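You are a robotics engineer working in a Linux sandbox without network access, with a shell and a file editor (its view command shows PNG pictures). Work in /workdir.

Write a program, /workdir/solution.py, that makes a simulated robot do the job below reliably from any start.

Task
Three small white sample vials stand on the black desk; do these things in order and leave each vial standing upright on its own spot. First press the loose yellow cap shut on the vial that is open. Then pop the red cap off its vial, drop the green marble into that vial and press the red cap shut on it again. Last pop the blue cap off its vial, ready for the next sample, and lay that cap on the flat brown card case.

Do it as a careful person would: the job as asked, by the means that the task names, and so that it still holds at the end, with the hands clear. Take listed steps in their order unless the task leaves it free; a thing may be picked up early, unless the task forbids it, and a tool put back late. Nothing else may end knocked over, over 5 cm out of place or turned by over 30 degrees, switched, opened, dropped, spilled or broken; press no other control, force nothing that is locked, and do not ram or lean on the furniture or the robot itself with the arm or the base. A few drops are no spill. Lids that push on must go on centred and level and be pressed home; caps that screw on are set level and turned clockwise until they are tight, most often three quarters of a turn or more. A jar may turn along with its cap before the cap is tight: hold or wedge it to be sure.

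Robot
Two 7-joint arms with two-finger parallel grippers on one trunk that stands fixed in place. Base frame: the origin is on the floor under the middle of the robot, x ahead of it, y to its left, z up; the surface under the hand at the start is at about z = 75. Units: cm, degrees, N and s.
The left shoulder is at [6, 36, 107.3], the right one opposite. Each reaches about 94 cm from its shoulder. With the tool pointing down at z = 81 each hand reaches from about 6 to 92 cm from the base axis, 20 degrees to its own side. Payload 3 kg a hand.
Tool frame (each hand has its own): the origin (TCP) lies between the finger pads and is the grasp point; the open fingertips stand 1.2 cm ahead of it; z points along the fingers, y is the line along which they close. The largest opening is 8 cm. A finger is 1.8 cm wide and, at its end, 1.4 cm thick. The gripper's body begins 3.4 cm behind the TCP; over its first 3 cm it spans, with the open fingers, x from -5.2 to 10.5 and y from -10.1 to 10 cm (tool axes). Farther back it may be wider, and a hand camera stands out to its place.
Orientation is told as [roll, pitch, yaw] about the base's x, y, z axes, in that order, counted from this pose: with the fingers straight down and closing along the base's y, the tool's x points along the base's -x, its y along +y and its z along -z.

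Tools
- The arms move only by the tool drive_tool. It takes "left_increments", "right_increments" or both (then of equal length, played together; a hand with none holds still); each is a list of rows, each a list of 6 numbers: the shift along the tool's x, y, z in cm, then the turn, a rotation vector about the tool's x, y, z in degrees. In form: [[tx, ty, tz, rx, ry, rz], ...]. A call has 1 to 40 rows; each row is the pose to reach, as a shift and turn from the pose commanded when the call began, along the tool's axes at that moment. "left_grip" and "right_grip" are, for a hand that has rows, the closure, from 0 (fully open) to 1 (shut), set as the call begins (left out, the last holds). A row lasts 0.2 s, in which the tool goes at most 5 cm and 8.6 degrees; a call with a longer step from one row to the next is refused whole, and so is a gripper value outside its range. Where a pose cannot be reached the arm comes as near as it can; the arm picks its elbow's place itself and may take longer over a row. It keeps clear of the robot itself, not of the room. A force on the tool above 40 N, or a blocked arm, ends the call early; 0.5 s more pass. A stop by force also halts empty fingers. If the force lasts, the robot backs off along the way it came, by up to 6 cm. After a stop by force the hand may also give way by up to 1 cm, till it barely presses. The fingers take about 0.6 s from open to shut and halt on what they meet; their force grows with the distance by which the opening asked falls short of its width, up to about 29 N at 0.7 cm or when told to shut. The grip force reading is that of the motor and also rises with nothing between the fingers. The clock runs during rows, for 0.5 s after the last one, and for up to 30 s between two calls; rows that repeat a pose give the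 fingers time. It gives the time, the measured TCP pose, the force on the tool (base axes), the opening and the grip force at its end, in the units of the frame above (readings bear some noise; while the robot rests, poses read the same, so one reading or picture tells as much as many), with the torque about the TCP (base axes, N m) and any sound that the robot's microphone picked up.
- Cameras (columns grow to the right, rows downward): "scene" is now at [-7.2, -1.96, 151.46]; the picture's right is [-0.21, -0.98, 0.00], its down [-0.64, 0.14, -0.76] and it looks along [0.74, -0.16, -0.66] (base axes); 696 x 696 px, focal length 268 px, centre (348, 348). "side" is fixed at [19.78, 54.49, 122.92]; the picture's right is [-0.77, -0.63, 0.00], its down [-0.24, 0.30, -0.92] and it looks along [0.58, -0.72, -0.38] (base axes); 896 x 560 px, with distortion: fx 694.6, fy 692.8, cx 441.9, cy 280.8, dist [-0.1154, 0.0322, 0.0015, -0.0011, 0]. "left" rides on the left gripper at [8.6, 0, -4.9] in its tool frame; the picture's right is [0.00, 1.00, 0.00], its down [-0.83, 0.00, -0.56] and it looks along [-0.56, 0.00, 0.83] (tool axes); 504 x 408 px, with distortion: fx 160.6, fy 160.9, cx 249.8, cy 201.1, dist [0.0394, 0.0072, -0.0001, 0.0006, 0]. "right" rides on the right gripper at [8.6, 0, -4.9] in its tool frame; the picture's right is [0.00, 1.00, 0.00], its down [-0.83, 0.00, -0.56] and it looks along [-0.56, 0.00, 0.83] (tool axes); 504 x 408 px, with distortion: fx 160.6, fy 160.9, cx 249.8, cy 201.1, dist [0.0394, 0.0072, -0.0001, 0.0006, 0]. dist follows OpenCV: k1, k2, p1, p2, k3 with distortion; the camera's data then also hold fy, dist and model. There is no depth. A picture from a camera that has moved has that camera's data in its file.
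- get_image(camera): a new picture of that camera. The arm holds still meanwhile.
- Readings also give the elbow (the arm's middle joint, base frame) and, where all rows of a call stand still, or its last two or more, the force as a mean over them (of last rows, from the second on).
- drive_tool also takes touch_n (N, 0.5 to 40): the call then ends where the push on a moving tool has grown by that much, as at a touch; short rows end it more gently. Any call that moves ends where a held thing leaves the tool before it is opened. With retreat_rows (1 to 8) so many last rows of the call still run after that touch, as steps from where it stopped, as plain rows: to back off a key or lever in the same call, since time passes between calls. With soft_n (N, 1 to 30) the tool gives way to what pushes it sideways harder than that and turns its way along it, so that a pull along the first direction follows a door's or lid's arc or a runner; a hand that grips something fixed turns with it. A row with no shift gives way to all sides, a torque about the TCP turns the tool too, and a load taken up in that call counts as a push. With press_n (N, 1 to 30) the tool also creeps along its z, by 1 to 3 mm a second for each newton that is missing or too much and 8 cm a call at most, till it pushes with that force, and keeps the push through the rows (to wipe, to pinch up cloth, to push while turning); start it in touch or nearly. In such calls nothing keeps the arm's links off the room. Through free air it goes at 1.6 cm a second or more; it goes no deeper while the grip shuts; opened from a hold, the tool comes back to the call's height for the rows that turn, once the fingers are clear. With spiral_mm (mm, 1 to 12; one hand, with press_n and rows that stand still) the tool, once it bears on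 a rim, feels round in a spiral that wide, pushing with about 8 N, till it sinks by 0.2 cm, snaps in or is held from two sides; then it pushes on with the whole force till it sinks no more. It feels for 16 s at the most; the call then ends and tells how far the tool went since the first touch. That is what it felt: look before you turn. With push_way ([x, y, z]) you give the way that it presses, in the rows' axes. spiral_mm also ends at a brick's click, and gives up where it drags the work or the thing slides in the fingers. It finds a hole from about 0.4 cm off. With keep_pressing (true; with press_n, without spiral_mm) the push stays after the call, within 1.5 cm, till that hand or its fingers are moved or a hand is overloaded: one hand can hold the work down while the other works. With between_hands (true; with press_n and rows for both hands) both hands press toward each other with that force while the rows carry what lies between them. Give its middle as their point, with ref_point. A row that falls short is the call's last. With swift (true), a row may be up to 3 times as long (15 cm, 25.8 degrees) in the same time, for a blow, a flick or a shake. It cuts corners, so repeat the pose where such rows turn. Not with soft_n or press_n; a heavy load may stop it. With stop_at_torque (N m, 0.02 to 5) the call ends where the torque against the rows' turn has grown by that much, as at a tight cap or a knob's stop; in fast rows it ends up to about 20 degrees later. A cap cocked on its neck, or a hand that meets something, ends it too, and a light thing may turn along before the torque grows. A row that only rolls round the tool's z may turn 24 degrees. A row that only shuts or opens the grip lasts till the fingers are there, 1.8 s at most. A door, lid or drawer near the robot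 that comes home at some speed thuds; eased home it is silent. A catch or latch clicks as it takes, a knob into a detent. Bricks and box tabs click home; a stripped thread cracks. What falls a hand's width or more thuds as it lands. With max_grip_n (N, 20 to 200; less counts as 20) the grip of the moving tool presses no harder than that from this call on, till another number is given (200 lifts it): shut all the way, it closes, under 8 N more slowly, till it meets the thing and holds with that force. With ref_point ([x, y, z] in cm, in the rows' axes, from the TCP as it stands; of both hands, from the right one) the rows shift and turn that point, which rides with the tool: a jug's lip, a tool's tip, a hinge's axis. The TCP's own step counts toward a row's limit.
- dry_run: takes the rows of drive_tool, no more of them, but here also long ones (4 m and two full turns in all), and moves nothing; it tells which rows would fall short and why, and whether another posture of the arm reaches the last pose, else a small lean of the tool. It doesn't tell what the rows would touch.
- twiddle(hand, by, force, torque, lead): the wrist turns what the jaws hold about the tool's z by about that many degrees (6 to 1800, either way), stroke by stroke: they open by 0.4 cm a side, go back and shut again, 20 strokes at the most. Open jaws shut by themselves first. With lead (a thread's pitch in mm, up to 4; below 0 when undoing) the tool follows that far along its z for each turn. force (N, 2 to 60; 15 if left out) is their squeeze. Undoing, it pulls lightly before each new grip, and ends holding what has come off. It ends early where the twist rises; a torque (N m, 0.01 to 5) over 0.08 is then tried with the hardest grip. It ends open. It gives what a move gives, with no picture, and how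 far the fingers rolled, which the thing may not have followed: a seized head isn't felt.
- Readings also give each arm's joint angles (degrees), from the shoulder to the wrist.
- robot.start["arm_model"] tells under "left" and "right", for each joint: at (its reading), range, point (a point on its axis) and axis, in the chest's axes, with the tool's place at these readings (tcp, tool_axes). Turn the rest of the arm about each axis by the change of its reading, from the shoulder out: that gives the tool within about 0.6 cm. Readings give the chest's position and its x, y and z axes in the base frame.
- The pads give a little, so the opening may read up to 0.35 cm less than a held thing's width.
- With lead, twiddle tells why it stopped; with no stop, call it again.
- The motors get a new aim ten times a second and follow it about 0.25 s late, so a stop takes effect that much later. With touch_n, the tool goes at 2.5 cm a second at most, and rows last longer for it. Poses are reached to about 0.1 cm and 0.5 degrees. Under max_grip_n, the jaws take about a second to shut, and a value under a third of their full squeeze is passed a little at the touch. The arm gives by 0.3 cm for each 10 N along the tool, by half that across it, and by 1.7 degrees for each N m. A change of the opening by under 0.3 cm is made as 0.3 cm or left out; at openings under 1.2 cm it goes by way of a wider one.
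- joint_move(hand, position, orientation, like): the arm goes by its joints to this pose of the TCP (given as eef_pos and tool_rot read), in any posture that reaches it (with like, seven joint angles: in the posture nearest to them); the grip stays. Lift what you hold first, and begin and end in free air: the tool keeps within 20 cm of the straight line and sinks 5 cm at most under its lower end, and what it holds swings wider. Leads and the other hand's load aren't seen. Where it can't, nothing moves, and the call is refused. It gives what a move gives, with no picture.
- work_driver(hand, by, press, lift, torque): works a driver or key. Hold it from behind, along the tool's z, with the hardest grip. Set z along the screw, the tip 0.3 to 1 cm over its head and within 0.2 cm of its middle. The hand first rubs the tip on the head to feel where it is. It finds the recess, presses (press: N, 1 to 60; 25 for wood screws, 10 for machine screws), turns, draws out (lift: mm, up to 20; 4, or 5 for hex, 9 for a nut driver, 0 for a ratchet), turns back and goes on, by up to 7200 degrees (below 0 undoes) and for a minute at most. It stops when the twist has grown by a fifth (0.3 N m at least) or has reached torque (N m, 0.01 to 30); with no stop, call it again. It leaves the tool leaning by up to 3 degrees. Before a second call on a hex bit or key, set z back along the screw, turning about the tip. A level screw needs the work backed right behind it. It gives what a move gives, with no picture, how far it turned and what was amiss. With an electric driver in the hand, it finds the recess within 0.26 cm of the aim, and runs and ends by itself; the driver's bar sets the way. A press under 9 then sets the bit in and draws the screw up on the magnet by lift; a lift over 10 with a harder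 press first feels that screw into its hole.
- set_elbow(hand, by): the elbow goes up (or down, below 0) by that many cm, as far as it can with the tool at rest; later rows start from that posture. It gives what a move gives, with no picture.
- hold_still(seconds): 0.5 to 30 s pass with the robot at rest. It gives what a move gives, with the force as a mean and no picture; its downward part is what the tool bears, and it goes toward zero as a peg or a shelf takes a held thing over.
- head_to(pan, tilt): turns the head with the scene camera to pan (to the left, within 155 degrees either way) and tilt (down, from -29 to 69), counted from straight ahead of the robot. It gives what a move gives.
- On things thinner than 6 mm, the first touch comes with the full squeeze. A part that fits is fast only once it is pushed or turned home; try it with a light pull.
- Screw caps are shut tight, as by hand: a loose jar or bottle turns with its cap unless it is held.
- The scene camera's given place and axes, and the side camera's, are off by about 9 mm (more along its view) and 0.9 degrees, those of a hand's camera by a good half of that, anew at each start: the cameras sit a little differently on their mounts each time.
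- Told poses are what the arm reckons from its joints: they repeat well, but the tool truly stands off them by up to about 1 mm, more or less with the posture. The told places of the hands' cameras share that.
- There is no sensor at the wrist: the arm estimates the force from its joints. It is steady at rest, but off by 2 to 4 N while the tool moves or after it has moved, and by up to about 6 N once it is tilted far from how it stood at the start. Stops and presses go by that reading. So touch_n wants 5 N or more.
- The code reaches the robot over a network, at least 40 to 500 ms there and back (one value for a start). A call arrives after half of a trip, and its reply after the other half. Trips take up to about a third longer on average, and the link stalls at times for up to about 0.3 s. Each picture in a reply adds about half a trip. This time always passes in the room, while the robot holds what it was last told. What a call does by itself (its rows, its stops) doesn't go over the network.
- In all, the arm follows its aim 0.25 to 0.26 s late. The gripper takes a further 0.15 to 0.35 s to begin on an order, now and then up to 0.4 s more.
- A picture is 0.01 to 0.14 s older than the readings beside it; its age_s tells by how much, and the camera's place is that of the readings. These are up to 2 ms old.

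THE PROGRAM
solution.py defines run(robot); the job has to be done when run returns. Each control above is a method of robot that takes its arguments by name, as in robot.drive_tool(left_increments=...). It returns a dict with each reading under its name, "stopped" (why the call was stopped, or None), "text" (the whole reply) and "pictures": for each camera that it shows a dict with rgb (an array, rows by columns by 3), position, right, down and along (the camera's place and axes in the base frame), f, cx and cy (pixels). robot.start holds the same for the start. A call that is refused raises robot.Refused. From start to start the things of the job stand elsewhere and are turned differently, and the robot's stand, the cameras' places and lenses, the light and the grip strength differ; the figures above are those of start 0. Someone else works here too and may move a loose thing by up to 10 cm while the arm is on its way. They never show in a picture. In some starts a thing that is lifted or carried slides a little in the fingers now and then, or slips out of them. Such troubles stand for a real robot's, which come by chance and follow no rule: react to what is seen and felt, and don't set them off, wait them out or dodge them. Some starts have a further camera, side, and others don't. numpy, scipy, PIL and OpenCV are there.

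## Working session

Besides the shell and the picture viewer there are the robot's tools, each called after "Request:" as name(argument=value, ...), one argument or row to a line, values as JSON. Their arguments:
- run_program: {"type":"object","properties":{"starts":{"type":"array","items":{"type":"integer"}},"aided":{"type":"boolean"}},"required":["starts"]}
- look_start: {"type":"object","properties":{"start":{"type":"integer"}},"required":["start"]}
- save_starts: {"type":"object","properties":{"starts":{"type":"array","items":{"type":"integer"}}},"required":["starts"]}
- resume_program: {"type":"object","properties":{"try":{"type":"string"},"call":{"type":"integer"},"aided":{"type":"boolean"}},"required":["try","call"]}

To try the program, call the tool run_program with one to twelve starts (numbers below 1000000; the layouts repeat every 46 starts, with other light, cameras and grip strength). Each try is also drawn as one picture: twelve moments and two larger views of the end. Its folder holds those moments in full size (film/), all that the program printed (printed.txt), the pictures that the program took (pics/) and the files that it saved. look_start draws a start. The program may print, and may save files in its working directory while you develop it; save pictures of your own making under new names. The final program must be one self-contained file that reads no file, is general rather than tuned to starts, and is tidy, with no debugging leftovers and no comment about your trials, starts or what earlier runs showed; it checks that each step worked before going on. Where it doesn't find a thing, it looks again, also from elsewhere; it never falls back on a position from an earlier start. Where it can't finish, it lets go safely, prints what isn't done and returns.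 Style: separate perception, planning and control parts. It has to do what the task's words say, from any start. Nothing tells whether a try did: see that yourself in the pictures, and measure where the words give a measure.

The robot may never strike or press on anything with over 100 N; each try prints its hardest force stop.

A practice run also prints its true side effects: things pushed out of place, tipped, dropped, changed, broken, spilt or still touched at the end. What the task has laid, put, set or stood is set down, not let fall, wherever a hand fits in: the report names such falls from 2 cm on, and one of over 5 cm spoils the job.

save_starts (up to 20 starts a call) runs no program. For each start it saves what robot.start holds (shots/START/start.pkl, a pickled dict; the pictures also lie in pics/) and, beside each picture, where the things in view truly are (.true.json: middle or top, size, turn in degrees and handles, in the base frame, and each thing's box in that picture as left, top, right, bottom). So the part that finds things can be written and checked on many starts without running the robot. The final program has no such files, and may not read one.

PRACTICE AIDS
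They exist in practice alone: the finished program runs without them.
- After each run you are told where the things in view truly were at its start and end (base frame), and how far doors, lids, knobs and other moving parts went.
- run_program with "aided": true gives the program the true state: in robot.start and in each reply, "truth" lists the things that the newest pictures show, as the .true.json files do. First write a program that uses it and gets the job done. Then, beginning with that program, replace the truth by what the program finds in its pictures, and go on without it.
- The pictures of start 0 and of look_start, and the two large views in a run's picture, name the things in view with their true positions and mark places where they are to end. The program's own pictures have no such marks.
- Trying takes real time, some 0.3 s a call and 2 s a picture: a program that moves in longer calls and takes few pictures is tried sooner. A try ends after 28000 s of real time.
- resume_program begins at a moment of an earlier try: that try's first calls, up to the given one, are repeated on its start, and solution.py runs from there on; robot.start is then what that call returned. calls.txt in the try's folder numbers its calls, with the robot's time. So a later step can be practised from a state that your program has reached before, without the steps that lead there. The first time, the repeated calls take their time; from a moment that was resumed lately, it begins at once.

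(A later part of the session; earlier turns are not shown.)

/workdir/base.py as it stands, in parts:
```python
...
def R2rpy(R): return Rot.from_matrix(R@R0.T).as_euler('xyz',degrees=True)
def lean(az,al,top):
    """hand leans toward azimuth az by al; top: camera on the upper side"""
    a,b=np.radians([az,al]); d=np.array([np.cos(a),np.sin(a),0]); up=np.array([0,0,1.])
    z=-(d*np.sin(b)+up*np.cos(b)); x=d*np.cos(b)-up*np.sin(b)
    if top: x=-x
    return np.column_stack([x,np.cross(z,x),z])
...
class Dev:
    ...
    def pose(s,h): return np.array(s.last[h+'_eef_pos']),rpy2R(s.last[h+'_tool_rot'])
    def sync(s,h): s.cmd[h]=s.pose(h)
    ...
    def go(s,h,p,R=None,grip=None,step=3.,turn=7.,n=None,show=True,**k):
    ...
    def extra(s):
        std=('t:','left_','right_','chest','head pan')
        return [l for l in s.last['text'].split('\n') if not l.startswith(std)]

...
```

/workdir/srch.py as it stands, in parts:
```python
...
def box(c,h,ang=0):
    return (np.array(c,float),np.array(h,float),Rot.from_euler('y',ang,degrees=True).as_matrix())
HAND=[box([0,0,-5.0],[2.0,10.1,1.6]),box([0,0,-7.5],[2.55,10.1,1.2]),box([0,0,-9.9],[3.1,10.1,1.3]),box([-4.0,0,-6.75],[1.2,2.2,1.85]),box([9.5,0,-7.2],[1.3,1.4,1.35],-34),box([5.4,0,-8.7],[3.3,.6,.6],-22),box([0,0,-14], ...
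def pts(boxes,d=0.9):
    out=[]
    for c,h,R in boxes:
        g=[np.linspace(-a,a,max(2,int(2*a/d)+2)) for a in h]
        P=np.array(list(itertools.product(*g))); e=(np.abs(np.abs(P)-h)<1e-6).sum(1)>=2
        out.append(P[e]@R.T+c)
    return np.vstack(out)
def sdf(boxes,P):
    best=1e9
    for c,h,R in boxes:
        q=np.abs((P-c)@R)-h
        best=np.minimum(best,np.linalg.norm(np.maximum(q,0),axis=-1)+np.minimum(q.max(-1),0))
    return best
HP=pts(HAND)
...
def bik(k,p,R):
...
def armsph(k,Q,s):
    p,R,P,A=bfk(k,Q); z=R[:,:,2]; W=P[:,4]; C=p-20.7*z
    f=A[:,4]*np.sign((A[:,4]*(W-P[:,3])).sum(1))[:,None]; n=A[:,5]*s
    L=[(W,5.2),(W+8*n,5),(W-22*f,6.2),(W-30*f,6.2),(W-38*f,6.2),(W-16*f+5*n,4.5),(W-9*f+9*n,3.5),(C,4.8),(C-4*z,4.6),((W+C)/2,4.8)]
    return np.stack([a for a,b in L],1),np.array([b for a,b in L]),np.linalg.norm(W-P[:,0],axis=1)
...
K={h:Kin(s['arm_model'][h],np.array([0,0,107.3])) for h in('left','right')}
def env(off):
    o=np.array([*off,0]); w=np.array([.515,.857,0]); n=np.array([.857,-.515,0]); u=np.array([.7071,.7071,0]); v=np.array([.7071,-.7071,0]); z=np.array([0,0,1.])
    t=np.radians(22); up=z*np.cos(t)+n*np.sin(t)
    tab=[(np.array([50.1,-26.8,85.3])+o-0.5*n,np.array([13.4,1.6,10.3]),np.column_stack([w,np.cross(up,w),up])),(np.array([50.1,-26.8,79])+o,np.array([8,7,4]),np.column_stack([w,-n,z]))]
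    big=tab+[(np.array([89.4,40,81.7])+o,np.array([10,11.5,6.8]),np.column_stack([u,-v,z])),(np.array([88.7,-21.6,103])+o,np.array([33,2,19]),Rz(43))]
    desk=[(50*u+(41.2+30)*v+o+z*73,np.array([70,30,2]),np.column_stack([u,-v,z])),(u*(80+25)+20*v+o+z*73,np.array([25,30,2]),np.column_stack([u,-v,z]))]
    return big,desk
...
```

```bash
cd /workdir; cat > srch2.py <<'E'
from srch import *
import srch
FING=[box([0,s*2.7,-2.2],[1.05,1.1,1.2]) for s in(1,-1)]; PAD=[box([0,s*2.0,0.25],[.85,.7,.85]) for s in(1,-1)]
FP=pts(FING+PAD,0.5); BP=pts(HAND[:7],1.2)
def hh2(p1,R1,p2,R2):
    A=np.vstack([BP,FP])
    return min(sdf(HAND,(A@R2.T+p2-p1)@R1).min(),sdf(HAND,(A@R1.T+p1-p2)@R2).min())
def holdp(az,al):
    a,b=np.radians([az,al]); return np.array([0.6*np.cos(a),0.6*np.sin(a),2.7])
def capp(az,al):
    a,b=np.radians([az,al]); f=max(0,1.2*np.sin(b)-0.9*np.cos(b)-0.2*(al>55)); return np.array([f*np.cos(a),f*np.sin(a),3.95+1.2*np.cos(b)+0.9*np.sin(b)])
if __name__=='__main__':
  T={}
  H=[(35,0),(45,1),(50,1),(54,1),(58,1),(50,0),(58,0),(65,0)]; C=[(20,0),(30,0),(36,0),(42,0),(46,0),(50,0),(58,1),(64,1),(70,1),(76,1),(82,1)]
  for dl in(0,10,20,30,40):
    print('delta',dl,C)
    for h in H:
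        row=[]
        for c in C:
            v=min(hh2(holdp(0,0),lean(0,*h),capp(180+dl,c[0])+[0,0,u],lean(180+dl,*c)) for u in(0,1.0)); T[h,c,dl]=v; row.append(v)
        if dl in(0,20,30): print(h,np.array(row))
  cands=[(az,*x) for az in range(-180,180,5) for x in set(H+C)]
  Rs=np.array([lean(*c) for c in cands])
  HPa=np.vstack([HP,FP])
  for off in ((0,0),(3.5,-3.5),(-3.5,-10.6),(-3.5,3.5),(-7.1,0)):
    o=np.array([*off,0]); V={'red':np.array([75,9.9,75])+o,'blue':np.array([67.5,1.8,75])+o,'yel':np.array([66.5,-8.5,75])+o}
    big,desk=env(off)
    for name in('red','blue'):
        others=[(V[k]+[0,0,2.45],np.array([1.1,1.1,2.45]),np.eye(3)) for k in V if k!=name]
        opts={}
        for h,sg in(('left',-1),('right',1)):
            for role,L,f in(('hold',H,holdp),('cap',C,capp)):
                I=[i for i,c in enumerate(cands) if c[1:] in L and (60<=c[0]<=175 if h=='left' else -130<=c[0]<=-10)]; R=Rs[I]
                p=V[name]+np.array([f(*cands[i][:2]) for i in I])
                Q,e=bik(K[h],p,R); S,r,ext=armsph(K[h],Q,sg)
                HPs=np.einsum('nij,mj->nmi',R,HP)+p[:,None]
                cb=np.minimum((sdf(big,S)-r).min(1),sdf(big,HPs).min(1))
                cd=np.minimum((sdf(desk,S)-r).min(1),sdf(desk,HPs).min(1)); cp=HPs[...,2].min(1)-75
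                co=np.minimum(sdf(others,HPs).min(1),(sdf(others,S)-r).min(1))
                sc=np.min([cb/2,cd*1.5,co],0)
                opts[h,role]=[(cands[I[i]],sc[i],cb[i],cd[i],cp[i],co[i],ext[i]) for i in np.nonzero((e<0.1)&(sc>0.5))[0]]
        for h1,h2 in(('left','right'),('right','left')):
            res={}
            for a in opts[h1,'hold']:
                for b in opts[h2,'cap']:
                    dl=abs((b[0][0]-a[0][0])%360-180)
                    if dl>40: continue
                    c=np.interp(dl,(0,10,20,30,40),[T[a[0][1:],b[0][1:],d] for d in(0,10,20,30,40)])
                    key=(a[0][2],b[0][2],min(a[4],b[4])>0.4); sc=min(a[1],b[1],c)
                    if sc>res.get(key,[0.75])[0]: res[key]=(sc,a,b,c)
            for key,(sc,a,b,c) in res.items():
                print(off,name,'holder',h1,'plane' if key[2] else 'edge ','%.1f'%sc,a[0],b[0],'hh %.1f'%c,np.array(a[2:]),np.array(b[2:]),flush=True)
E
time python3 srch2.py
```

```text
delta 0 [(20, 0), (30, 0), (36, 0), (42, 0), (46, 0), (50, 0), (58, 1), (64, 1), (70, 1), (76, 1), (82, 1)]
(35, 0) [-1.  -0.6 -0.2  0.1  0.1  0.1  0.   0.1  0.2  0.4  0.6]
(45, 1) [-1.2 -1.1 -0.9 -0.8 -1.1 -1.2 -0.3 -0.2  0.3  1.1  1.3]
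(50, 1) [-1.1 -0.9 -0.8 -0.9 -1.  -0.5 -0.3  0.2  1.2  1.4  1.6]
(54, 1) [-1.2 -0.8 -1.  -0.8 -0.3  0.1  0.1  1.1  1.5  1.7  1.9]
(58, 1) [-0.9 -1.  -0.9 -0.2  0.3  0.8  0.7  1.6  1.8  2.   2.1]
(50, 0) [0.1 0.8 0.7 0.7 0.8 0.9 0.9 1.1 1.2 1.4 1.6]
(58, 0) [1.1 1.2 1.1 1.2 1.3 1.4 1.4 1.6 1.8 2.  2.1]
(65, 0) [1.7 1.6 1.5 1.6 1.7 1.8 1.9 2.  2.2 2.3 2.5]
delta 10 [(20, 0), (30, 0), (36, 0), (42, 0), (46, 0), (50, 0), (58, 1), (64, 1), (70, 1), (76, 1), (82, 1)]
delta 20 [(20, 0), (30, 0), (36, 0), (42, 0), (46, 0), (50, 0), (58, 1), (64, 1), (70, 1), (76, 1), (82, 1)]
(35, 0) [-1.3 -1.1 -0.8 -0.4 -0.4 -0.4 -0.4 -0.4 -0.4 -0.3 -0.2]
(45, 1) [-1.3 -1.2 -1.  -1.  -1.1 -1.1 -0.3 -0.4  0.1  0.2  0.4]
(50, 1) [-1.2 -1.  -0.9 -1.1 -1.2 -0.7 -0.4  0.   0.4  0.6  0.7]
(54, 1) [-1.1 -0.9 -1.1 -1.1 -0.6 -0.1 -0.1  0.5  0.7  0.8  1. ]
(58, 1) [-1.1 -1.2 -1.  -0.5 -0.1  0.4  0.3  0.8  0.9  1.1  1.2]
(50, 0) [-0.3  0.1 -0.   0.   0.   0.   0.1  0.2  0.4  0.6  0.7]
(58, 0) [0.5 0.4 0.3 0.3 0.4 0.5 0.6 0.8 0.9 1.1 1.2]
(65, 0) [0.9 0.7 0.7 0.8 0.9 1.  1.  1.2 1.3 1.4 1.6]
delta 30 [(20, 0), (30, 0), (36, 0), (42, 0), (46, 0), (50, 0), (58, 1), (64, 1), (70, 1), (76, 1), (82, 1)]
(35, 0) [-1.4 -1.3 -1.3 -1.1 -0.9 -0.6 -0.7 -0.6 -0.6 -0.5 -0.5]
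(45, 1) [-1.2 -1.2 -1.1 -1.  -1.1 -1.2 -0.4 -0.4 -0.2 -0.   0.1]
(50, 1) [-1.2 -1.  -1.  -1.2 -1.1 -0.8 -0.5 -0.1  0.1  0.3  0.4]
(54, 1) [-1.2 -0.9 -1.1 -1.2 -0.7 -0.2 -0.1  0.2  0.4  0.5  0.6]
(58, 1) [-1.2 -1.2 -1.1 -0.7 -0.2  0.2  0.2  0.5  0.6  0.7  0.8]
(50, 0) [-0.7 -0.3 -0.2 -0.2 -0.2 -0.2 -0.2 -0.   0.1  0.3  0.4]
(58, 0) [0.1 0.1 0.  0.  0.1 0.2 0.3 0.5 0.6 0.7 0.8]
(65, 0) [0.6 0.4 0.3 0.5 0.6 0.7 0.7 0.8 0.9 1.1 1.2]
delta 40 [(20, 0), (30, 0), (36, 0), (42, 0), (46, 0), (50, 0), (58, 1), (64, 1), (70, 1), (76, 1), (82, 1)]
(0, 0) red holder left edge  1.6 (100, 65, 0) (-85, 58, 1) hh 1.6 [ 3.7  2.2 -4.4  8.3 63. ] [ 7.   3.5  3.5  1.6 70.1]
(0, 0) red holder left edge  1.7 (100, 65, 0) (-80, 46, 0) hh 1.7 [ 3.7  2.2 -4.4  8.3 63. ] [ 7.5  2.1  2.1  2.  71. ]
(0, 0) red holder left plane 1.0 (90, 58, 1) (-100, 64, 1) hh 1.2 [ 2.   0.9  0.9  9.5 64.8] [ 7.1  2.8  2.8  1.2 67.7]
(0, 0) red holder left plane 0.8 (90, 58, 1) (-90, 50, 0) hh 0.8 [ 2.   0.9  0.9  9.5 64.8] [ 8.9  1.3  1.3  2.6 69.2]
(0, 0) blue holder left plane 0.9 (135, 58, 1) (-60, 64, 1) hh 1.0 [10.9  2.4  0.9  1.4 57.5] [ 2.9  2.8  2.8  0.9 68.3]
(0, 0) blue holder left plane 0.8 (130, 58, 1) (-50, 50, 0) hh 0.8 [11.4  2.2  0.9  0.8 57.3] [ 5.7  1.3  1.3  1.9 69.2]
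(0, 0) blue holder left edge  1.5 (135, 65, 0) (-50, 58, 1) hh 1.6 [11.   2.3 -4.4  1.5 56.2] [ 3.7  3.5  3.5  1.5 70.3]
(0, 0) blue holder left edge  1.5 (135, 65, 0) (-50, 50, 0) hh 1.6 [11.   2.3 -4.4  1.5 56.2] [ 5.7  1.3  1.3  1.9 69.2]
(3.5, -3.5) red holder left edge  1.6 (100, 65, 0) (-85, 58, 1) hh 1.6 [ 3.7  2.2 -4.4  8.3 66.4] [ 5.8  3.5  3.5  1.6 71.6]
(3.5, -3.5) red holder left edge  1.6 (100, 65, 0) (-85, 50, 0) hh 1.6 [ 3.7  2.2 -4.4  8.3 66.4] [ 7.3  1.3  1.3  2.3 71.5]
(3.5, -3.5) red holder left plane 1.0 (90, 58, 1) (-100, 64, 1) hh 1.2 [ 2.   0.9  0.9  9.5 68.2] [ 6.9  2.8  2.8  1.2 69. ]
(3.5, -3.5) red holder left plane 0.8 (90, 58, 1) (-90, 50, 0) hh 0.8 [ 2.   0.9  0.9  9.5 68.2] [ 8.5  1.3  1.3  2.6 70.7]
(3.5, -3.5) blue holder left plane 0.9 (135, 58, 1) (-60, 64, 1) hh 1.0 [10.9  2.4  0.9  1.4 61.8] [ 2.9  2.8  2.8  0.9 70.5]
(3.5, -3.5) blue holder left plane 0.8 (130, 58, 1) (-50, 50, 0) hh 0.8 [11.4  2.2  0.9  0.8 61.5] [ 5.7  1.3  1.3  1.9 71.3]
(3.5, -3.5) blue holder left edge  1.4 (135, 65, 0) (-55, 58, 1) hh 1.4 [11.   2.3 -4.4  1.5 60.6] [ 3.9  3.5  3.5  1.6 71.1]
(3.5, -3.5) blue holder left edge  1.5 (135, 65, 0) (-50, 50, 0) hh 1.6 [11.   2.3 -4.4  1.5 60.6] [ 5.7  1.3  1.3  1.9 71.3]
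(-3.5, -10.6) red holder left edge  1.6 (100, 65, 0) (-85, 58, 1) hh 1.6 [ 3.7  2.2 -4.4  8.3 62.6] [ 9.   3.5  3.5  1.6 64.1]
(-3.5, -10.6) red holder left edge  1.8 (130, 65, 0) (-50, 50, 0) hh 1.8 [10.4  2.3 -4.4  3.  60.5] [ 4.8  1.3  1.3  1.9 71.9]
(-3.5, -10.6) red holder left plane 1.0 (90, 58, 1) (-100, 64, 1) hh 1.2 [ 2.   0.9  0.9  9.5 64.1] [ 7.1  2.8  2.8  1.2 61.5]
(-3.5, -10.6) red holder left plane 0.8 (90, 58, 1) (-90, 50, 0) hh 0.8 [ 2.   0.9  0.9  9.5 64.1] [10.8  1.3  1.3  2.6 63. ]
(-3.5, -10.6) blue holder left plane 0.9 (135, 54, 1) (-50, 64, 1) hh 0.9 [10.8  2.7  1.4  1.4 61.6] [ 2.3  2.8  2.8  0.9 66.1]
(-3.5, -10.6) blue holder left plane 0.8 (130, 58, 1) (-50, 50, 0) hh 0.8 [11.4  2.2  0.9  0.8 60.3] [ 5.7  1.3  1.3  1.9 63.5]
(-3.5, -10.6) blue holder left edge  0.9 (135, 50, 0) (-45, 58, 1) hh 0.9 [10.7  3.4 -1.4  1.3 62.5] [ 3.7  3.5  3.5  1.  66.3]
(-3.5, -10.6) blue holder left edge  1.5 (175, 65, 0) (-10, 46, 0) hh 1.5 [ 5.9  1.2 -4.4  1.9 58.9] [10.5  2.1  2.1  1.6 70.6]
(-3.5, 3.5) red holder left edge  1.6 (100, 65, 0) (-85, 58, 1) hh 1.6 [ 3.7  2.2 -4.4  8.3 59.7] [ 7.6  3.5  3.5  1.6 68.8]
(-3.5, 3.5) red holder left edge  1.7 (100, 65, 0) (-80, 46, 0) hh 1.7 [ 3.7  2.2 -4.4  8.3 59.7] [ 8.3  2.1  2.1  2.  69.7]
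(-3.5, 3.5) red holder left plane 1.0 (90, 58, 1) (-100, 64, 1) hh 1.2 [ 2.   0.9  0.9  9.5 61.4] [ 7.1  2.8  2.8  1.2 66.6]
(-3.5, 3.5) red holder left plane 0.8 (90, 58, 1) (-90, 50, 0) hh 0.8 [ 2.   0.9  0.9  9.5 61.4] [ 9.1  1.3  1.3  2.6 68. ]
(-3.5, 3.5) blue holder left plane 0.9 (135, 58, 1) (-60, 64, 1) hh 1.0 [10.9  2.4  0.9  1.4 53.1] [ 2.9  2.8  2.8  0.9 66.4]
(-3.5, 3.5) blue holder left plane 0.8 (130, 58, 1) (-50, 50, 0) hh 0.8 [11.4  2.2  0.9  0.8 53.1] [ 5.7  1.3  1.3  1.9 67.4]
(-3.5, 3.5) blue holder left edge  1.5 (135, 65, 0) (-50, 58, 1) hh 1.6 [11.   2.3 -4.4  1.5 51.8] [ 3.7  3.5  3.5  1.5 68.4]
(-3.5, 3.5) blue holder left edge  1.5 (135, 65, 0) (-50, 50, 0) hh 1.6 [11.   2.3 -4.4  1.5 51.8] [ 5.7  1.3  1.3  1.9 67.4]
(-7.1, 0) red holder left edge  1.6 (100, 65, 0) (-85, 58, 1) hh 1.6 [ 3.7  2.2 -4.4  8.3 57.2] [ 9.   3.5  3.5  1.6 64.8]
(-7.1, 0) red holder left edge  1.7 (100, 65, 0) (-80, 46, 0) hh 1.7 [ 3.7  2.2 -4.4  8.3 57.2] [10.7  2.1  2.1  2.  65.5]
(-7.1, 0) red holder left plane 1.0 (90, 58, 1) (-100, 64, 1) hh 1.2 [ 2.   0.9  0.9  9.5 58.9] [ 7.1  2.8  2.8  1.2 62.6]
(-7.1, 0) red holder left plane 0.8 (90, 58, 1) (-90, 50, 0) hh 0.8 [ 2.   0.9  0.9  9.5 58.9] [10.2  1.3  1.3  2.6 64. ]
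(-7.1, 0) blue holder left plane 0.9 (135, 58, 1) (-60, 64, 1) hh 1.0 [10.9  2.4  0.9  1.4 51.9] [ 2.9  2.8  2.8  0.9 62.4]
(-7.1, 0) blue holder left plane 0.8 (130, 58, 1) (-50, 50, 0) hh 0.8 [11.4  2.2  0.9  0.8 51.8] [ 5.7  1.3  1.3  1.9 63.1]
(-7.1, 0) blue holder left edge  1.2 (135, 58, 0) (-50, 58, 1) hh 1.2 [10.9  2.8 -2.9  1.4 51.9] [ 3.7  3.5  3.5  1.5 64.3]
(-7.1, 0) blue holder left edge  1.4 (135, 58, 0) (-45, 50, 0) hh 1.4 [10.9  2.8 -2.9  1.4 51.9] [ 5.7  1.3  1.3  1.5 64.4]
real	0m13.543s
user	0m13.393s
sys	0m0.280s
```

```bash
cd /workdir
cat > devx.py <<'E'
from base import *
from srch import bik
def jgo(d,h,p,R):
    p=np.array(p,float); Q,e=bik(d.kin[h],p[None],R[None])
    try: d.last=d.r.joint_move(hand=h,position=list(map(float,p)),orientation=list(map(float,R2rpy(R))),like=list(map(float,Q[0])))
    except d.r.Refused as ex: print('refused',ex); raise
    d.cmd[h]=(p,R); print('jgo',h,np.round(Q[0]),e.round(2),d.last[h+'_joint angles'],np.round(d.pose(h)[0]-p,2),d.last['stopped'])
def truth(r,name): return [t for t in r['truth'] if t['name']==name]
def holdp(az,al):
    a,b=np.radians([az,al]); return np.array([0.6*np.cos(a),0.6*np.sin(a),2.7])
def capp(az,al,z=3.95):
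    a,b=np.radians([az,al]); f=max(0,1.2*np.sin(b)-0.9*np.cos(b)-0.2*(al>55)); return np.array([f*np.cos(a),f*np.sin(a),z+1.2*np.cos(b)+0.9*np.sin(b)])
def look(d,*cams):
    for c in cams: r=d.r.get_image(camera=c)
    print('  truth',[(t['name'][-5:],t['centre'],t['tilt']) for t in r['truth'] if 'vial' in t['name'] or 'marble' in t['name']])
    return r
def say(d,tag):
    r=d.last; print(tag,'t',r['t'],*[(r[h+'_eef_pos'],r[h+'_ft_force'],r[h+'_width'],r[h+'_grip_force']) for h in('left','right')],r['stopped'],[l for l in d.extra() if 'joints allow' not in l])
E
sed -i 's#pickle.load(open(.shots/0#pickle.load(open("/workdir/"+\x27shots/0#' srch.py
cat > solution.py <<'E'
import sys; sys.path.insert(0,'/workdir')
from devx import *
def run(robot):
    d=Dev(robot)
    V=np.array([75,9.9,75.])
    R1=lean(90,58,1); p1=V+holdp(90,58); R2=lean(-100,64,1); p2=V+capp(-100,64)
    jgo(d,'left',p1+[0,3,20],R1)
    d.go('left',p1+[0,3,6],grip=0.45,show=False); look(d,'left')
    d.go('left',p1+[0,3,0.3],step=1,show=False); d.go('left',p1,step=0.5,touch_n=8); look(d,'left')
    d.go('left',p1,grip=1,n=6,max_grip_n=200); say(d,'held')
    back=np.array([np.cos(np.radians(-100)),np.sin(np.radians(-100)),0])
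    jgo(d,'right',p2+4*back+[0,0,22],R2)
    d.go('right',p2+6*back+[0,0,5],grip=0.45,show=False); look(d,'right')
    d.go('right',p2+3*back+[0,0,0.5],step=1,show=False); d.go('right',p2,step=0.5,touch_n=8); look(d,'right','left','side')
    d.go('right',p2,grip=1,n=6); say(d,'capheld')
    for i in range(1,12):
        d.go('right',p2+[0,0,0.2*i],n=2,show=False); say(d,'pull %.1f'%(0.2*i))
        if d.last['right_eef_pos'][2]-d.last['left_eef_pos'][2]>p2[2]-p1[2]+0.7: break
    look(d,'right','left','side')
    d.go('right',p2+4*back+[0,0,1.5],step=1); look(d,'right','side')
E
```

```text
(no output)
```

Request:
run_program(
  starts=[0],
  aided=true,
)

```text
start 0: the program ran to its end; ended at 34 s after 29 calls; force stops 0; side effects: sample is still touched; sample/cap is still touched; picture: runs/007_start0/film.png
truly, at the start (base frame, cm): sample vial middle [66.5, -8.5, 77.0], turned -135.0 degrees; sample vial middle [75.0, 9.9, 77.0], turned -135.0 degrees; marble middle [89.2, 16.4, 75.8], turned 146.0 degrees; sample top [75.0, 9.9, 75.4], turned -135.0 degrees; sample vial middle [67.5, 1.8, 77.0], turned -135.0 degrees; card case middle [86.1, -0.8, 75.6], turned -106.0 degrees; tablet wake button middle [49.2, -34.4, 94.9], slid to -0.0 (shut 0.0, open 0.3); tablet middle [50.1, -26.8, 85.1], turned -121.0 degrees; sample vial lid middle [75.0, 9.9, 79.5], turned -135.0 degrees; sample vial lid middle [67.5, 1.8, 79.5], turned -135.0 degrees; monitor middle [88.7, -21.6, 98.2], turned -137.0 degrees; skate helmet middle [89.4, 40.0, 81.7], turned -135.0 degrees; monitor power button middle [78.0, -23.4, 76.5], slid to -0.0 (shut 0.0, open 0.3); sample vial lid middle [75.0, -8.5, 75.4], turned -135.0 degrees
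truly, at the end (base frame, cm): sample vial middle [66.5, -8.5, 77.0], turned -135.0 degrees; sample vial middle [75.0, 9.9, 77.0], turned -135.0 degrees; marble middle [89.2, 16.4, 75.8], turned 146.0 degrees; sample top [75.0, 9.9, 75.4], turned -135.0 degrees; sample vial middle [67.5, 1.8, 77.0], turned -135.0 degrees; card case middle [86.1, -0.8, 75.6], turned -106.0 degrees; sample vial lid middle [74.3, 6.0, 81.0], turned -135.0 degrees; sample vial lid middle [67.5, 1.8, 79.5], turned -135.0 degrees; monitor power button middle [78.0, -23.4, 76.5], slid to -0.0 (shut 0.0, open 0.3); skate helmet middle [89.4, 40.0, 81.7], turned -135.0 degrees; monitor middle [88.7, -21.6, 98.2], turned -137.0 degrees; computer backup button middle [110.2, 8.4, 92.2], slid to -0.0 (shut 0.0, open 0.3); tablet middle [50.1, -26.8, 85.1], turned -121.0 degrees; robot figure middle [82.7, 44.6, 54.7], turned -65.0 degrees; computer power button middle [115.1, 19.0, 92.3], slid to -0.0 (shut 0.0, open 0.3)
truly, parts that move: tablet wake button slides from 0 (shut) to 3 (open) mm: -0 at the start, -0 to -0 on the way, -0 at the end; monitor power button slides from 0 (shut) to 3 (open) mm: -0 at the start, -0 to -0 on the way, -0 at the end; computer backup button slides from 0 (shut) to 3 (open) mm: -0 at the start, -0 to -0 on the way, -0 at the end; computer power button slides from 0 (shut) to 3 (open) mm: -0 at the start, -0 to -0 on the way, -0 at the end
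 None
  truth [(' vial', [66.5, -8.5, 77.0], 0), (' vial', [75.0, 9.9, 77.0], 0), ('arble', [89.2, 16.4, 75.8], 0), (' vial', [67.5, 1.8, 77.0], 0), ('l lid', [75.0, 9.9, 79.5], 0), ('l lid', [67.5, 1.8, 79.5], 0), ('l lid', [75.0, -8.5, 75.4], 0)]
right go [74.9  9.4 80.3] err [-0.1  0.  -0. ] 0.0 F [-0.3, -0.4, -1.7] w 4.41 0.1 q [25.3, 65.0, 3.5, 66.8, 90.2, 44.0, 55.9] t 20.0 stop None ["right joints allow a turn about the tool's z of: [60.0, -260.0]"]
  truth [(' vial', [66.5, -8.5, 77.0], 0), (' vial', [75.0, 9.9, 77.0], 0), (' vial', [67.5, 1.8, 77.0], 0), ('l lid', [75.0, 9.9, 79.5], 0), ('l lid', [67.5, 1.8, 79.5], 0)]
right go [74.9  9.4 80.3] err [-0. -0.  0.] 0.1 F [0.6, -0.6, -1.6] w 2.42 28.9 q [25.2, 65.0, 3.5, 66.8, 90.2, 44.0, 55.9] t 23.4 stop None ["right joints allow a turn about the tool's z of: [60.0, -260.0]"]
capheld t 23.4 ([74.99, 10.48, 77.69], [-1.0, 2.8, 0.7], 2.3, 28.8) ([74.89, 9.42, 80.3], [0.6, -0.6, -1.6], 2.42, 28.9) None []
pull 0.2 t 24.4 ([74.99, 10.51, 77.74], [-1.4, 2.3, 2.7], 2.3, 29.2) ([74.89, 9.41, 80.37], [0.7, -0.5, -3.2], 2.42, 29.3) None []
pull 0.4 t 25.5 ([75.02, 10.49, 77.88], [-1.9, 2.4, 5.6], 2.3, 29.0) ([74.92, 9.42, 80.52], [1.1, -1.2, -6.5], 2.42, 28.7) None []
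pull 0.6 t 26.6 ([75.05, 10.48, 78.02], [-2.8, 2.3, 8.3], 2.3, 28.8) ([74.97, 9.44, 80.66], [1.6, -2.0, -8.9], 2.42, 29.0) None []
pull 0.8 t 27.7 ([75.08, 10.51, 78.18], [-3.0, 2.3, 10.7], 2.3, 29.0) ([74.98, 9.42, 80.83], [2.4, -1.8, -10.9], 2.42, 29.1) None []
pull 1.0 t 28.9 ([75.07, 10.47, 78.28], [-3.5, 1.6, 12.3], 2.3, 29.0) ([74.99, 9.41, 80.91], [3.7, -1.5, -12.9], 2.42, 29.3) None []
pull 1.2 t 29.9 ([75.06, 10.41, 78.37], [-4.4, 1.5, 13.8], 2.3, 28.9) ([74.97, 9.37, 81.0], [5.2, -1.4, -14.4], 2.42, 28.9) None []
pull 1.4 t 31.2 ([74.98, 10.51, 77.65], [-0.4, 1.7, 1.5], 2.3, 28.5) ([74.93, 9.43, 81.76], [1.3, -0.8, 1.1], 2.42, 29.0) None ['heard: pop']
  truth [(' vial', [66.5, -8.5, 77.0], 0), (' vial', [75.0, 9.9, 77.0], 0), (' vial', [67.5, 1.8, 77.0], 0), ('l lid', [75.0, 9.9, 80.9], 0), ('l lid', [67.5, 1.8, 79.5], 0)]
right go [74.2  5.5 81.8] err [0.  0.  0.1] 0.1 F [0.2, -1.9, -0.4] w 2.42 29.2 q [21.8, 58.5, 4.1, 76.2, 90.7, 45.9, 52.1] t 33.7 stop None ["right joints allow a turn about the tool's z of: [60.0, -260.0]"]
  truth [(' vial', [66.5, -8.5, 77.0], 0), (' vial', [75.0, 9.9, 77.0], 0), ('arble', [89.2, 16.4, 75.8], 0), (' vial', [67.5, 1.8, 77.0], 0), ('l lid', [74.3, 6.0, 81.0], 0), ('l lid', [67.5, 1.8, 79.5], 0)]
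```

```bash
cd /workdir; ls runs/007_start0/pics/*.png | xargs -n1 basename | tr '\n' ' '; head -c 1500 runs/007_start0/printed.txt | grep -v truth; cat > sheet.py <<'E'
import sys, cv2, numpy as np, glob, os
# sheet.py out cols scale files... (hand pics cropped if CROP=x0,y0,x1,y1)
out,cols,s=sys.argv[1],int(sys.argv[2]),float(sys.argv[3]); ims=[]
for f in sys.argv[4:]:
    im=cv2.imread(f)
    if os.environ.get('CROP'): x0,y0,x1,y1=map(int,os.environ['CROP'].split(',')); im=im[y0:y1,x0:x1]
    im=cv2.resize(im,None,fx=s,fy=s,interpolation=cv2.INTER_CUBIC if s>1 else cv2.INTER_AREA)
    g=float(os.environ.get('GAMMA',1)); im=(255*(im/255.)**g).astype(np.uint8)
    if ims: im=cv2.resize(im,ims[0].shape[1::-1])
    cv2.putText(im,os.path.basename(f)[:-4],(3,14),0,.5,(0,255,255)); ims.append(im)
while len(ims)%cols: ims.append(ims[0]*0)
cv2.imwrite(out,np.vstack([np.hstack(ims[i:i+cols]) for i in range(0,len(ims),cols)]))
E
python3 sheet.py v/a.png 3 1 $(ls runs/007_start0/pics/*_{left,right}.png | sort | tail -n +3); CROP=100,150,600,480 python3 sheet.py v/b.png 2 1.5 $(ls runs/007_start0/pics/*_side.png | tail -2)
```

```text
000_left.png 000_right.png 000_scene.png 000_side.png 003_left.png 007_left.png 012_right.png 016_right.png 017_left.png 018_side.png 029_right.png 030_left.png 031_side.png 033_right.png 034_side.png jgo left [ 7. 37.  0. 88. 66. 67. 62.] [0.] [5.6, 36.9, 1.5, 88.3, 65.0, 66.8, 61.7] [ 0. -0.  0.] None
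left go [75.  10.5 77.7] err [-0. -0. -0.] 0.2 F [-1.2, 2.3, 0.4] w 4.41 0.1 q [6.2, 59.3, 5.4, 78.9, 69.4, 57.8, 50.2] t 8.4 stop None ["left joints allow a turn about the tool's z of: [300.0, -70.0]"]
left go [75.  10.5 77.7] err [ 0. -0. -0.] 0.1 F [-1.0, 2.3, 0.4] w 2.3 29.7 q [6.2, 59.2, 5.4, 79.0, 69.4, 57.8, 50.1] t 11.0 stop None ["left joints allow a turn about the tool's z of: [300.0, -70.0]"]
held t 11.0 ([75.0, 10.48, 77.69], [-1.0, 2.3, 0.4], 2.3, 29.7) ([51.07, -24.77, 108.13], [0.9, 0.0, 0.3], 8.0, 0.0) None []
jgo right [24. 37.  0. 84. 82. 48. 69.] [0.] [24.3, 37.5, 0.1, 84.3, 81.9, 48.5, 69.5] [0.1 0.  0.1] None
right go [74.9  9.4 80.3] err
```

View /workdir/v/a.png

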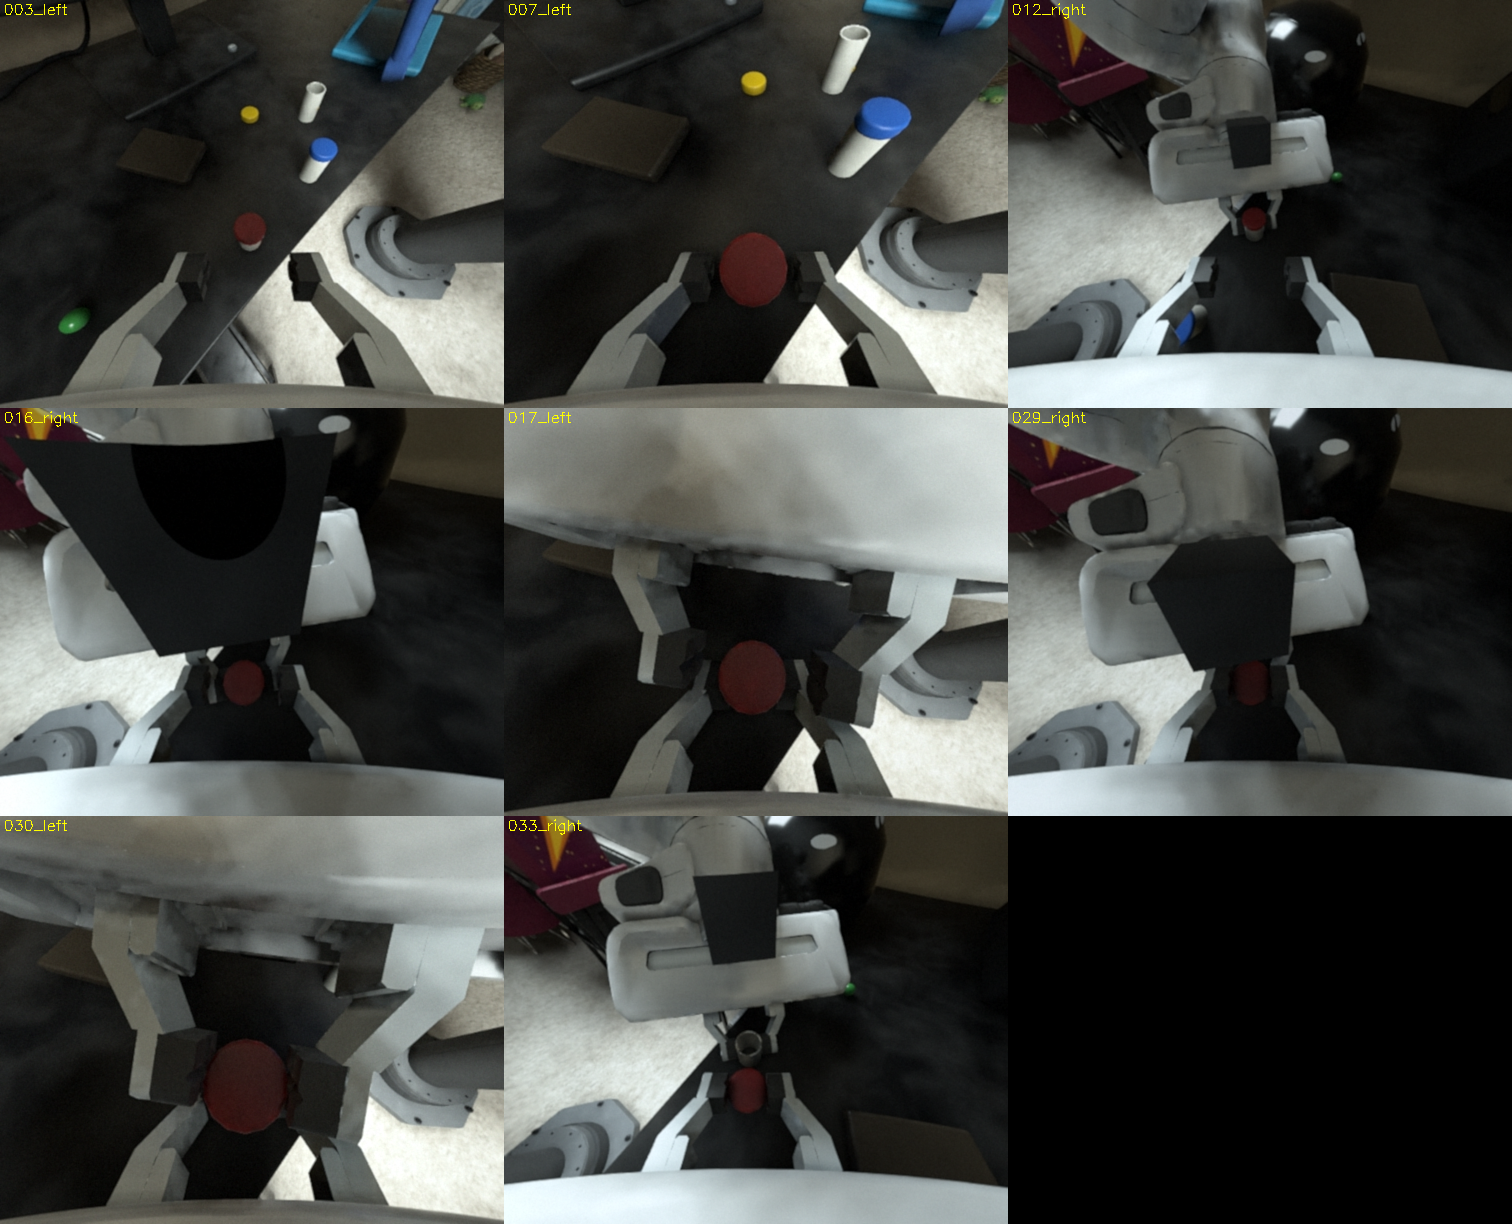

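View /workdir/v/b.png

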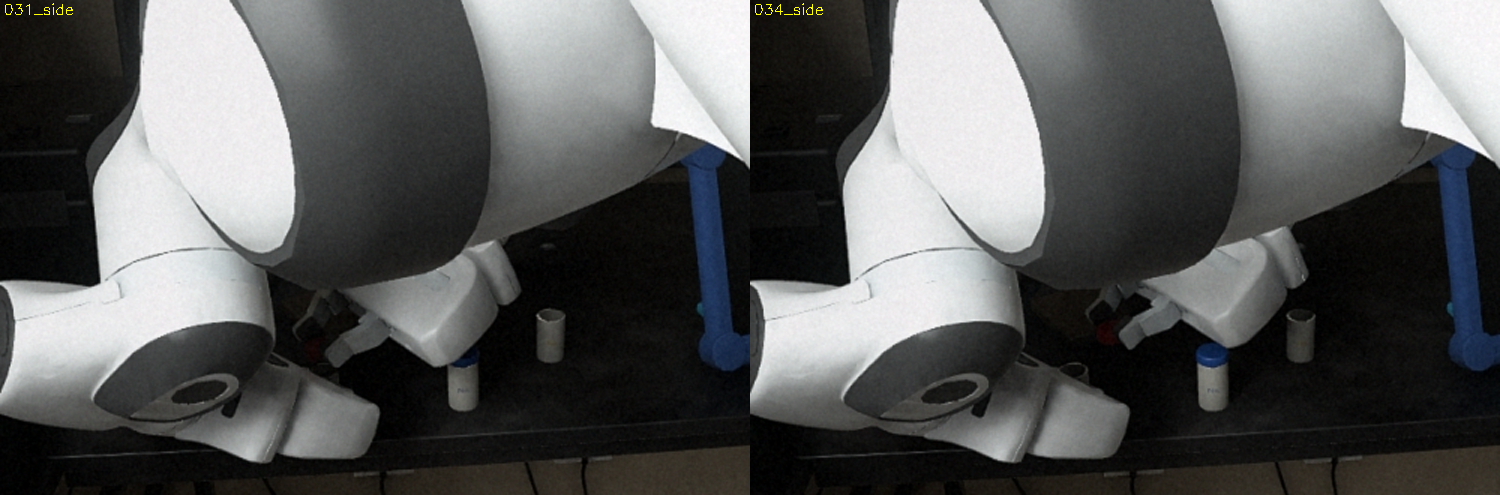

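```bash
cd /workdir; tail -4 runs/007_start0/calls.txt | cut -c1-200; cat > solution.py <<'E'
import sys; sys.path.insert(0,'/workdir')
from devx import *
def lid(r,V): return [(t['centre'],t['tilt'],t['foot_top_z']) for t in r['truth'] if 'vial' in t['name'] and np.hypot(*(np.array(t['centre'])-V)[:2])<5]
def run(robot):
    d=Dev(robot) if 0 else Dev.__new__(Dev); d.r=robot; d.last=robot.hold_still(seconds=0.5); d.cmd={}; d.sync('left'); d.sync('right')
    V=np.array([75,9.9,75.])
    R1=lean(90,58,1); p1=V+holdp(90,58); R2=lean(-100,64,1); p2=V+capp(-100,64)
    d.go('left',p1,R1,grip=0.45,n=5,show=False); d.go('left',p1+[0,5,0.5],step=1,show=False); d.go('left',p1+[0,8,8],show=False)
    for off in (0.5,0.4,0.3,0.2,0.1,0):
        o=np.array([off,0,0]); d.go('right',p2+o+[0,0,0.8],R2,step=1,show=False)
        print('off',off)
        for dz in (0.3,0.1,-0.1,-0.3,-0.5,-0.7,-0.9):
            r=d.go('right',p2+o+[0,0,dz],n=2,show=False); print('  ',dz,np.round(np.array(r['right_eef_pos'])-p2,2),r['right_ft_force'],r['right_width'],r['stopped'],[l for l in d.extra() if 'joints' not in l])
            if 'heard' in r['text']: break
        print(lid(robot.get_image(camera='right'),V))
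        if 'heard' in r['text']: break
        d.go('right',p2+o+[0,0,0.8],R2,step=1,show=False); print(lid(robot.get_image(camera='right'),V))
E
```

```text
26 31.9 s get_image
27 33.7 s drive_tool
28 33.9 s get_image
29 34.1 s get_image
```

Request:
resume_program(
  try="runs/007_start0",
  call=28,
  aided=true,
)

```text
start 0: the program ran to its end; ended at 104 s after 70 calls; force stops 0; side effects: sample/cap is still touched; picture: runs/008_start0/film.png
truly, at the start (base frame, cm): sample vial middle [66.5, -8.5, 77.0], turned -135.0 degrees; sample vial middle [75.0, 9.9, 77.0], turned -135.0 degrees; marble middle [89.2, 16.4, 75.8], turned 146.0 degrees; sample top [75.0, 9.9, 75.4], turned -135.0 degrees; sample vial middle [67.5, 1.8, 77.0], turned -135.0 degrees; card case middle [86.1, -0.8, 75.6], turned -106.0 degrees; tablet wake button middle [49.2, -34.4, 94.9], slid to -0.0 (shut 0.0, open 0.3); tablet middle [50.1, -26.8, 85.1], turned -121.0 degrees; sample vial lid middle [75.0, 9.9, 79.5], turned -135.0 degrees; sample vial lid middle [67.5, 1.8, 79.5], turned -135.0 degrees; monitor middle [88.7, -21.6, 98.2], turned -137.0 degrees; skate helmet middle [89.4, 40.0, 81.7], turned -135.0 degrees; monitor power button middle [78.0, -23.4, 76.5], slid to -0.0 (shut 0.0, open 0.3); sample vial lid middle [75.0, -8.5, 75.4], turned -135.0 degrees
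truly, at the end (base frame, cm): sample vial middle [66.5, -8.5, 77.0], turned -135.0 degrees; sample vial middle [74.8, 9.5, 77.0], turned -135.0 degrees; marble middle [89.2, 16.4, 75.8], turned 146.0 degrees; sample top [74.8, 9.5, 75.4], turned -135.0 degrees; sample vial middle [67.5, 1.8, 77.0], turned -135.0 degrees; card case middle [86.1, -0.8, 75.6], turned -106.0 degrees; sample vial lid middle [75.0, 10.0, 80.2], turned -135.0 degrees; sample vial lid middle [67.5, 1.8, 79.5], turned -135.0 degrees; sample vial lid middle [75.0, -8.5, 75.4], turned -135.0 degrees; skate helmet middle [89.4, 40.0, 81.7], turned -135.0 degrees; monitor power button middle [78.0, -23.4, 76.5], slid to -0.0 (shut 0.0, open 0.3); computer backup button middle [110.2, 8.4, 92.2], slid to -0.0 (shut 0.0, open 0.3); monitor middle [88.7, -21.6, 98.2], turned -137.0 degrees; monitor video lead middle [105.6, -16.2, 78.4]; computer power button middle [115.1, 19.0, 92.3], slid to -0.0 (shut 0.0, open 0.3); robot figure middle [82.7, 44.6, 54.7], turned -65.0 degrees
truly, parts that move: tablet wake button slides from 0 (shut) to 3 (open) mm: -0 at the start, -0 to -0 on the way, -0 at the end; monitor power button slides from 0 (shut) to 3 (open) mm: -0 at the start, -0 to -0 on the way, -0 at the end; computer backup button slides from 0 (shut) to 3 (open) mm: -0 at the start, -0 to -0 on the way, -0 at the end; computer power button slides from 0 (shut) to 3 (open) mm: -0 at the start, -0 to -0 on the way, -0 at the end
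-1.3, -2.2, 6.4] 2.42 None []
   -0.5 [ 0.4  0.  -0. ] [-1.1, -1.1, 9.4] 2.42 None []
   -0.7 [ 0.5  0.  -0. ] [-1.3, -3.2, 12.9] 2.42 None []
   -0.9 [ 0.5  0.  -0. ] [-1.0, -2.0, 15.9] 2.42 None []
[([75.0, 9.9, 77.0], 0, [75.0, 79.0]), ([75.5, 10.0, 79.4], 0, [79.0, 79.9])]
[([74.9, 9.8, 77.0], 0, [75.0, 79.0]), ([75.4, 9.9, 80.2], 0, [79.7, 80.7])]
off 0.3
   0.3 [ 0.3 -0.   0.3] [-0.1, 0.2, 0.9] 2.42 None []
   0.1 [ 0.2 -0.   0.1] [-0.2, -0.7, 0.6] 2.42 None []
   -0.1 [0.3 0.  0. ] [-0.4, -0.2, 3.5] 2.42 None []
   -0.3 [0.3 0.  0. ] [-0.7, -0.5, 5.2] 2.42 None []
   -0.5 [0.4 0.1 0. ] [-1.2, -0.1, 8.4] 2.42 None []
   -0.7 [0.4 0.  0. ] [-0.5, -0.4, 11.4] 2.42 None []
   -0.9 [ 0.4  0.1 -0. ] [-1.4, -0.5, 14.6] 2.42 None []
[([75.0, 9.8, 77.0], 0, [75.0, 79.0]), ([75.4, 10.0, 79.4], 0, [79.0, 79.9])]
[([74.9, 9.8, 77.0], 0, [75.0, 79.0]), ([75.3, 9.9, 80.2], 0, [79.7, 80.7])]
off 0.2
   0.3 [ 0.1 -0.   0.2] [0.6, -0.1, 1.2] 2.42 None []
   0.1 [0.1 0.  0.1] [1.3, 0.6, 1.4] 2.42 None []
   -0.1 [0.2 0.  0. ] [1.0, 0.7, 3.6] 2.42 None []
   -0.3 [0.2 0.  0. ] [0.4, 0.2, 7.3] 2.42 None []
   -0.5 [0.2 0.  0. ] [0.2, 1.1, 10.0] 2.42 None []
   -0.7 [0.3 0.  0. ] [-0.2, -0.5, 13.3] 2.42 None []
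   -0.9 [0.3 0.  0. ] [-0.1, 0.6, 16.5] 2.42 None []
[([74.9, 9.8, 77.0], 0, [75.0, 79.0]), ([75.3, 10.0, 79.4], 0, [79.0, 79.9])]
[([74.8, 9.7, 77.0], 0, [75.0, 79.0]), ([75.2, 9.9, 80.2], 0, [79.7, 80.6])]
off 0.1
   0.3 [0.1 0.  0.3] [1.9, -0.2, -0.6] 2.42 None []
   0.1 [0.1 0.  0. ] [1.9, -0.2, -0.5] 2.42 None []
   -0.1 [ 0.1 -0.  -0. ] [2.2, 0.2, 1.3] 2.42 None []
   -0.3 [ 0.1 -0.  -0. ] [1.3, -0.6, 4.6] 2.42 None []
   -0.5 [ 0.2 -0.  -0.1] [1.9, -1.0, 7.4] 2.42 None []
   -0.7 [ 0.2  0.  -0. ] [0.8, -1.6, 11.3] 2.42 None []
   -0.9 [0.2 0.1 0. ] [0.2, -1.9, 13.9] 2.42 None []
[([74.9, 9.7, 77.0], 0, [75.0, 79.0]), ([75.2, 10.0, 79.4], 0, [79.0, 79.9])]
[([74.8, 9.5, 77.0], 0, [75.0, 79.0]), ([75.1, 9.9, 80.2], 1, [79.7, 80.7])]
off 0
   0.3 [-0.1  0.   0.2] [0.3, -1.9, 1.8] 2.42 None []
   0.1 [-0.1  0.   0. ] [0.7, -2.0, 1.0] 2.42 None []
   -0.1 [-0.1  0.   0. ] [0.8, -1.5, 3.1] 2.42 None []
   -0.3 [-0.  0. -0.] [0.5, -1.9, 6.9] 2.42 None []
   -0.5 [0. 0. 0.] [0.4, -1.6, 9.6] 2.42 None []
   -0.7 [0.1 0.  0. ] [1.4, -1.6, 11.9] 2.42 None []
   -0.9 [ 0.1  0.1 -0. ] [0.4, -2.3, 15.0] 2.42 None []
[([74.9, 9.6, 77.0], 0, [75.0, 79.0]), ([75.1, 10.0, 79.4], 0, [79.0, 79.9])]
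[([74.8, 9.5, 77.0], 0, [75.0, 79.0]), ([75.0, 10.0, 80.2], 0, [79.7, 80.6])]
```

```bash
cd /workdir; cat > solution.py <<'E'
import sys; sys.path.insert(0,'/workdir')
from devx import *
def lid(r,V): return [(t['centre'],t['tilt']) for t in r['truth'] if 'vial' in t['name'] and np.hypot(*(np.array(t['centre'])-V)[:2])<5]
def run(robot):
    d=Dev(robot) if 0 else Dev.__new__(Dev); d.r=robot; d.last=robot.hold_still(seconds=0.5); d.cmd={}; d.sync('left'); d.sync('right')
    V=np.array([75,9.9,75.])
    R1=lean(90,58,1); p1=V+holdp(90,58); R2=lean(-100,64,1); p2=V+capp(-100,64)
    d.go('left',p1,R1,grip=0.45,n=5,show=False); d.go('left',p1+[0,5,0.5],step=1,show=False); d.go('left',p1+[0,8,8],show=False)
    for off in (0.25,0.15,0.05,0):
        d.go('right',p2+[0,0,0.8],R2,step=1,show=False)
        L=lid(robot.get_image(camera='right'),V); o=np.array(L[0][0])-L[1][0]+[off,0,0]; o[2]=0
        print('off',off,L)
        for dz in (0.1,-0.3,-0.6,-0.9,-1.2,-1.5,-1.8):
            r=d.go('right',p2+o+[0,0,dz],n=2,show=False); print('  ',dz,np.round(np.array(r['right_eef_pos'])-p2-o,2),r['right_ft_force'],r['right_width'],r['stopped'],[l for l in d.extra() if 'joints' not in l])
            d.cmd['right']=(p2+o+[0,0,dz],R2)
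            if 'heard' in r['text']: break
        print(lid(robot.get_image(camera='right'),V))
        if 'heard' in r['text']: break
E
```

```text
(no output)
```

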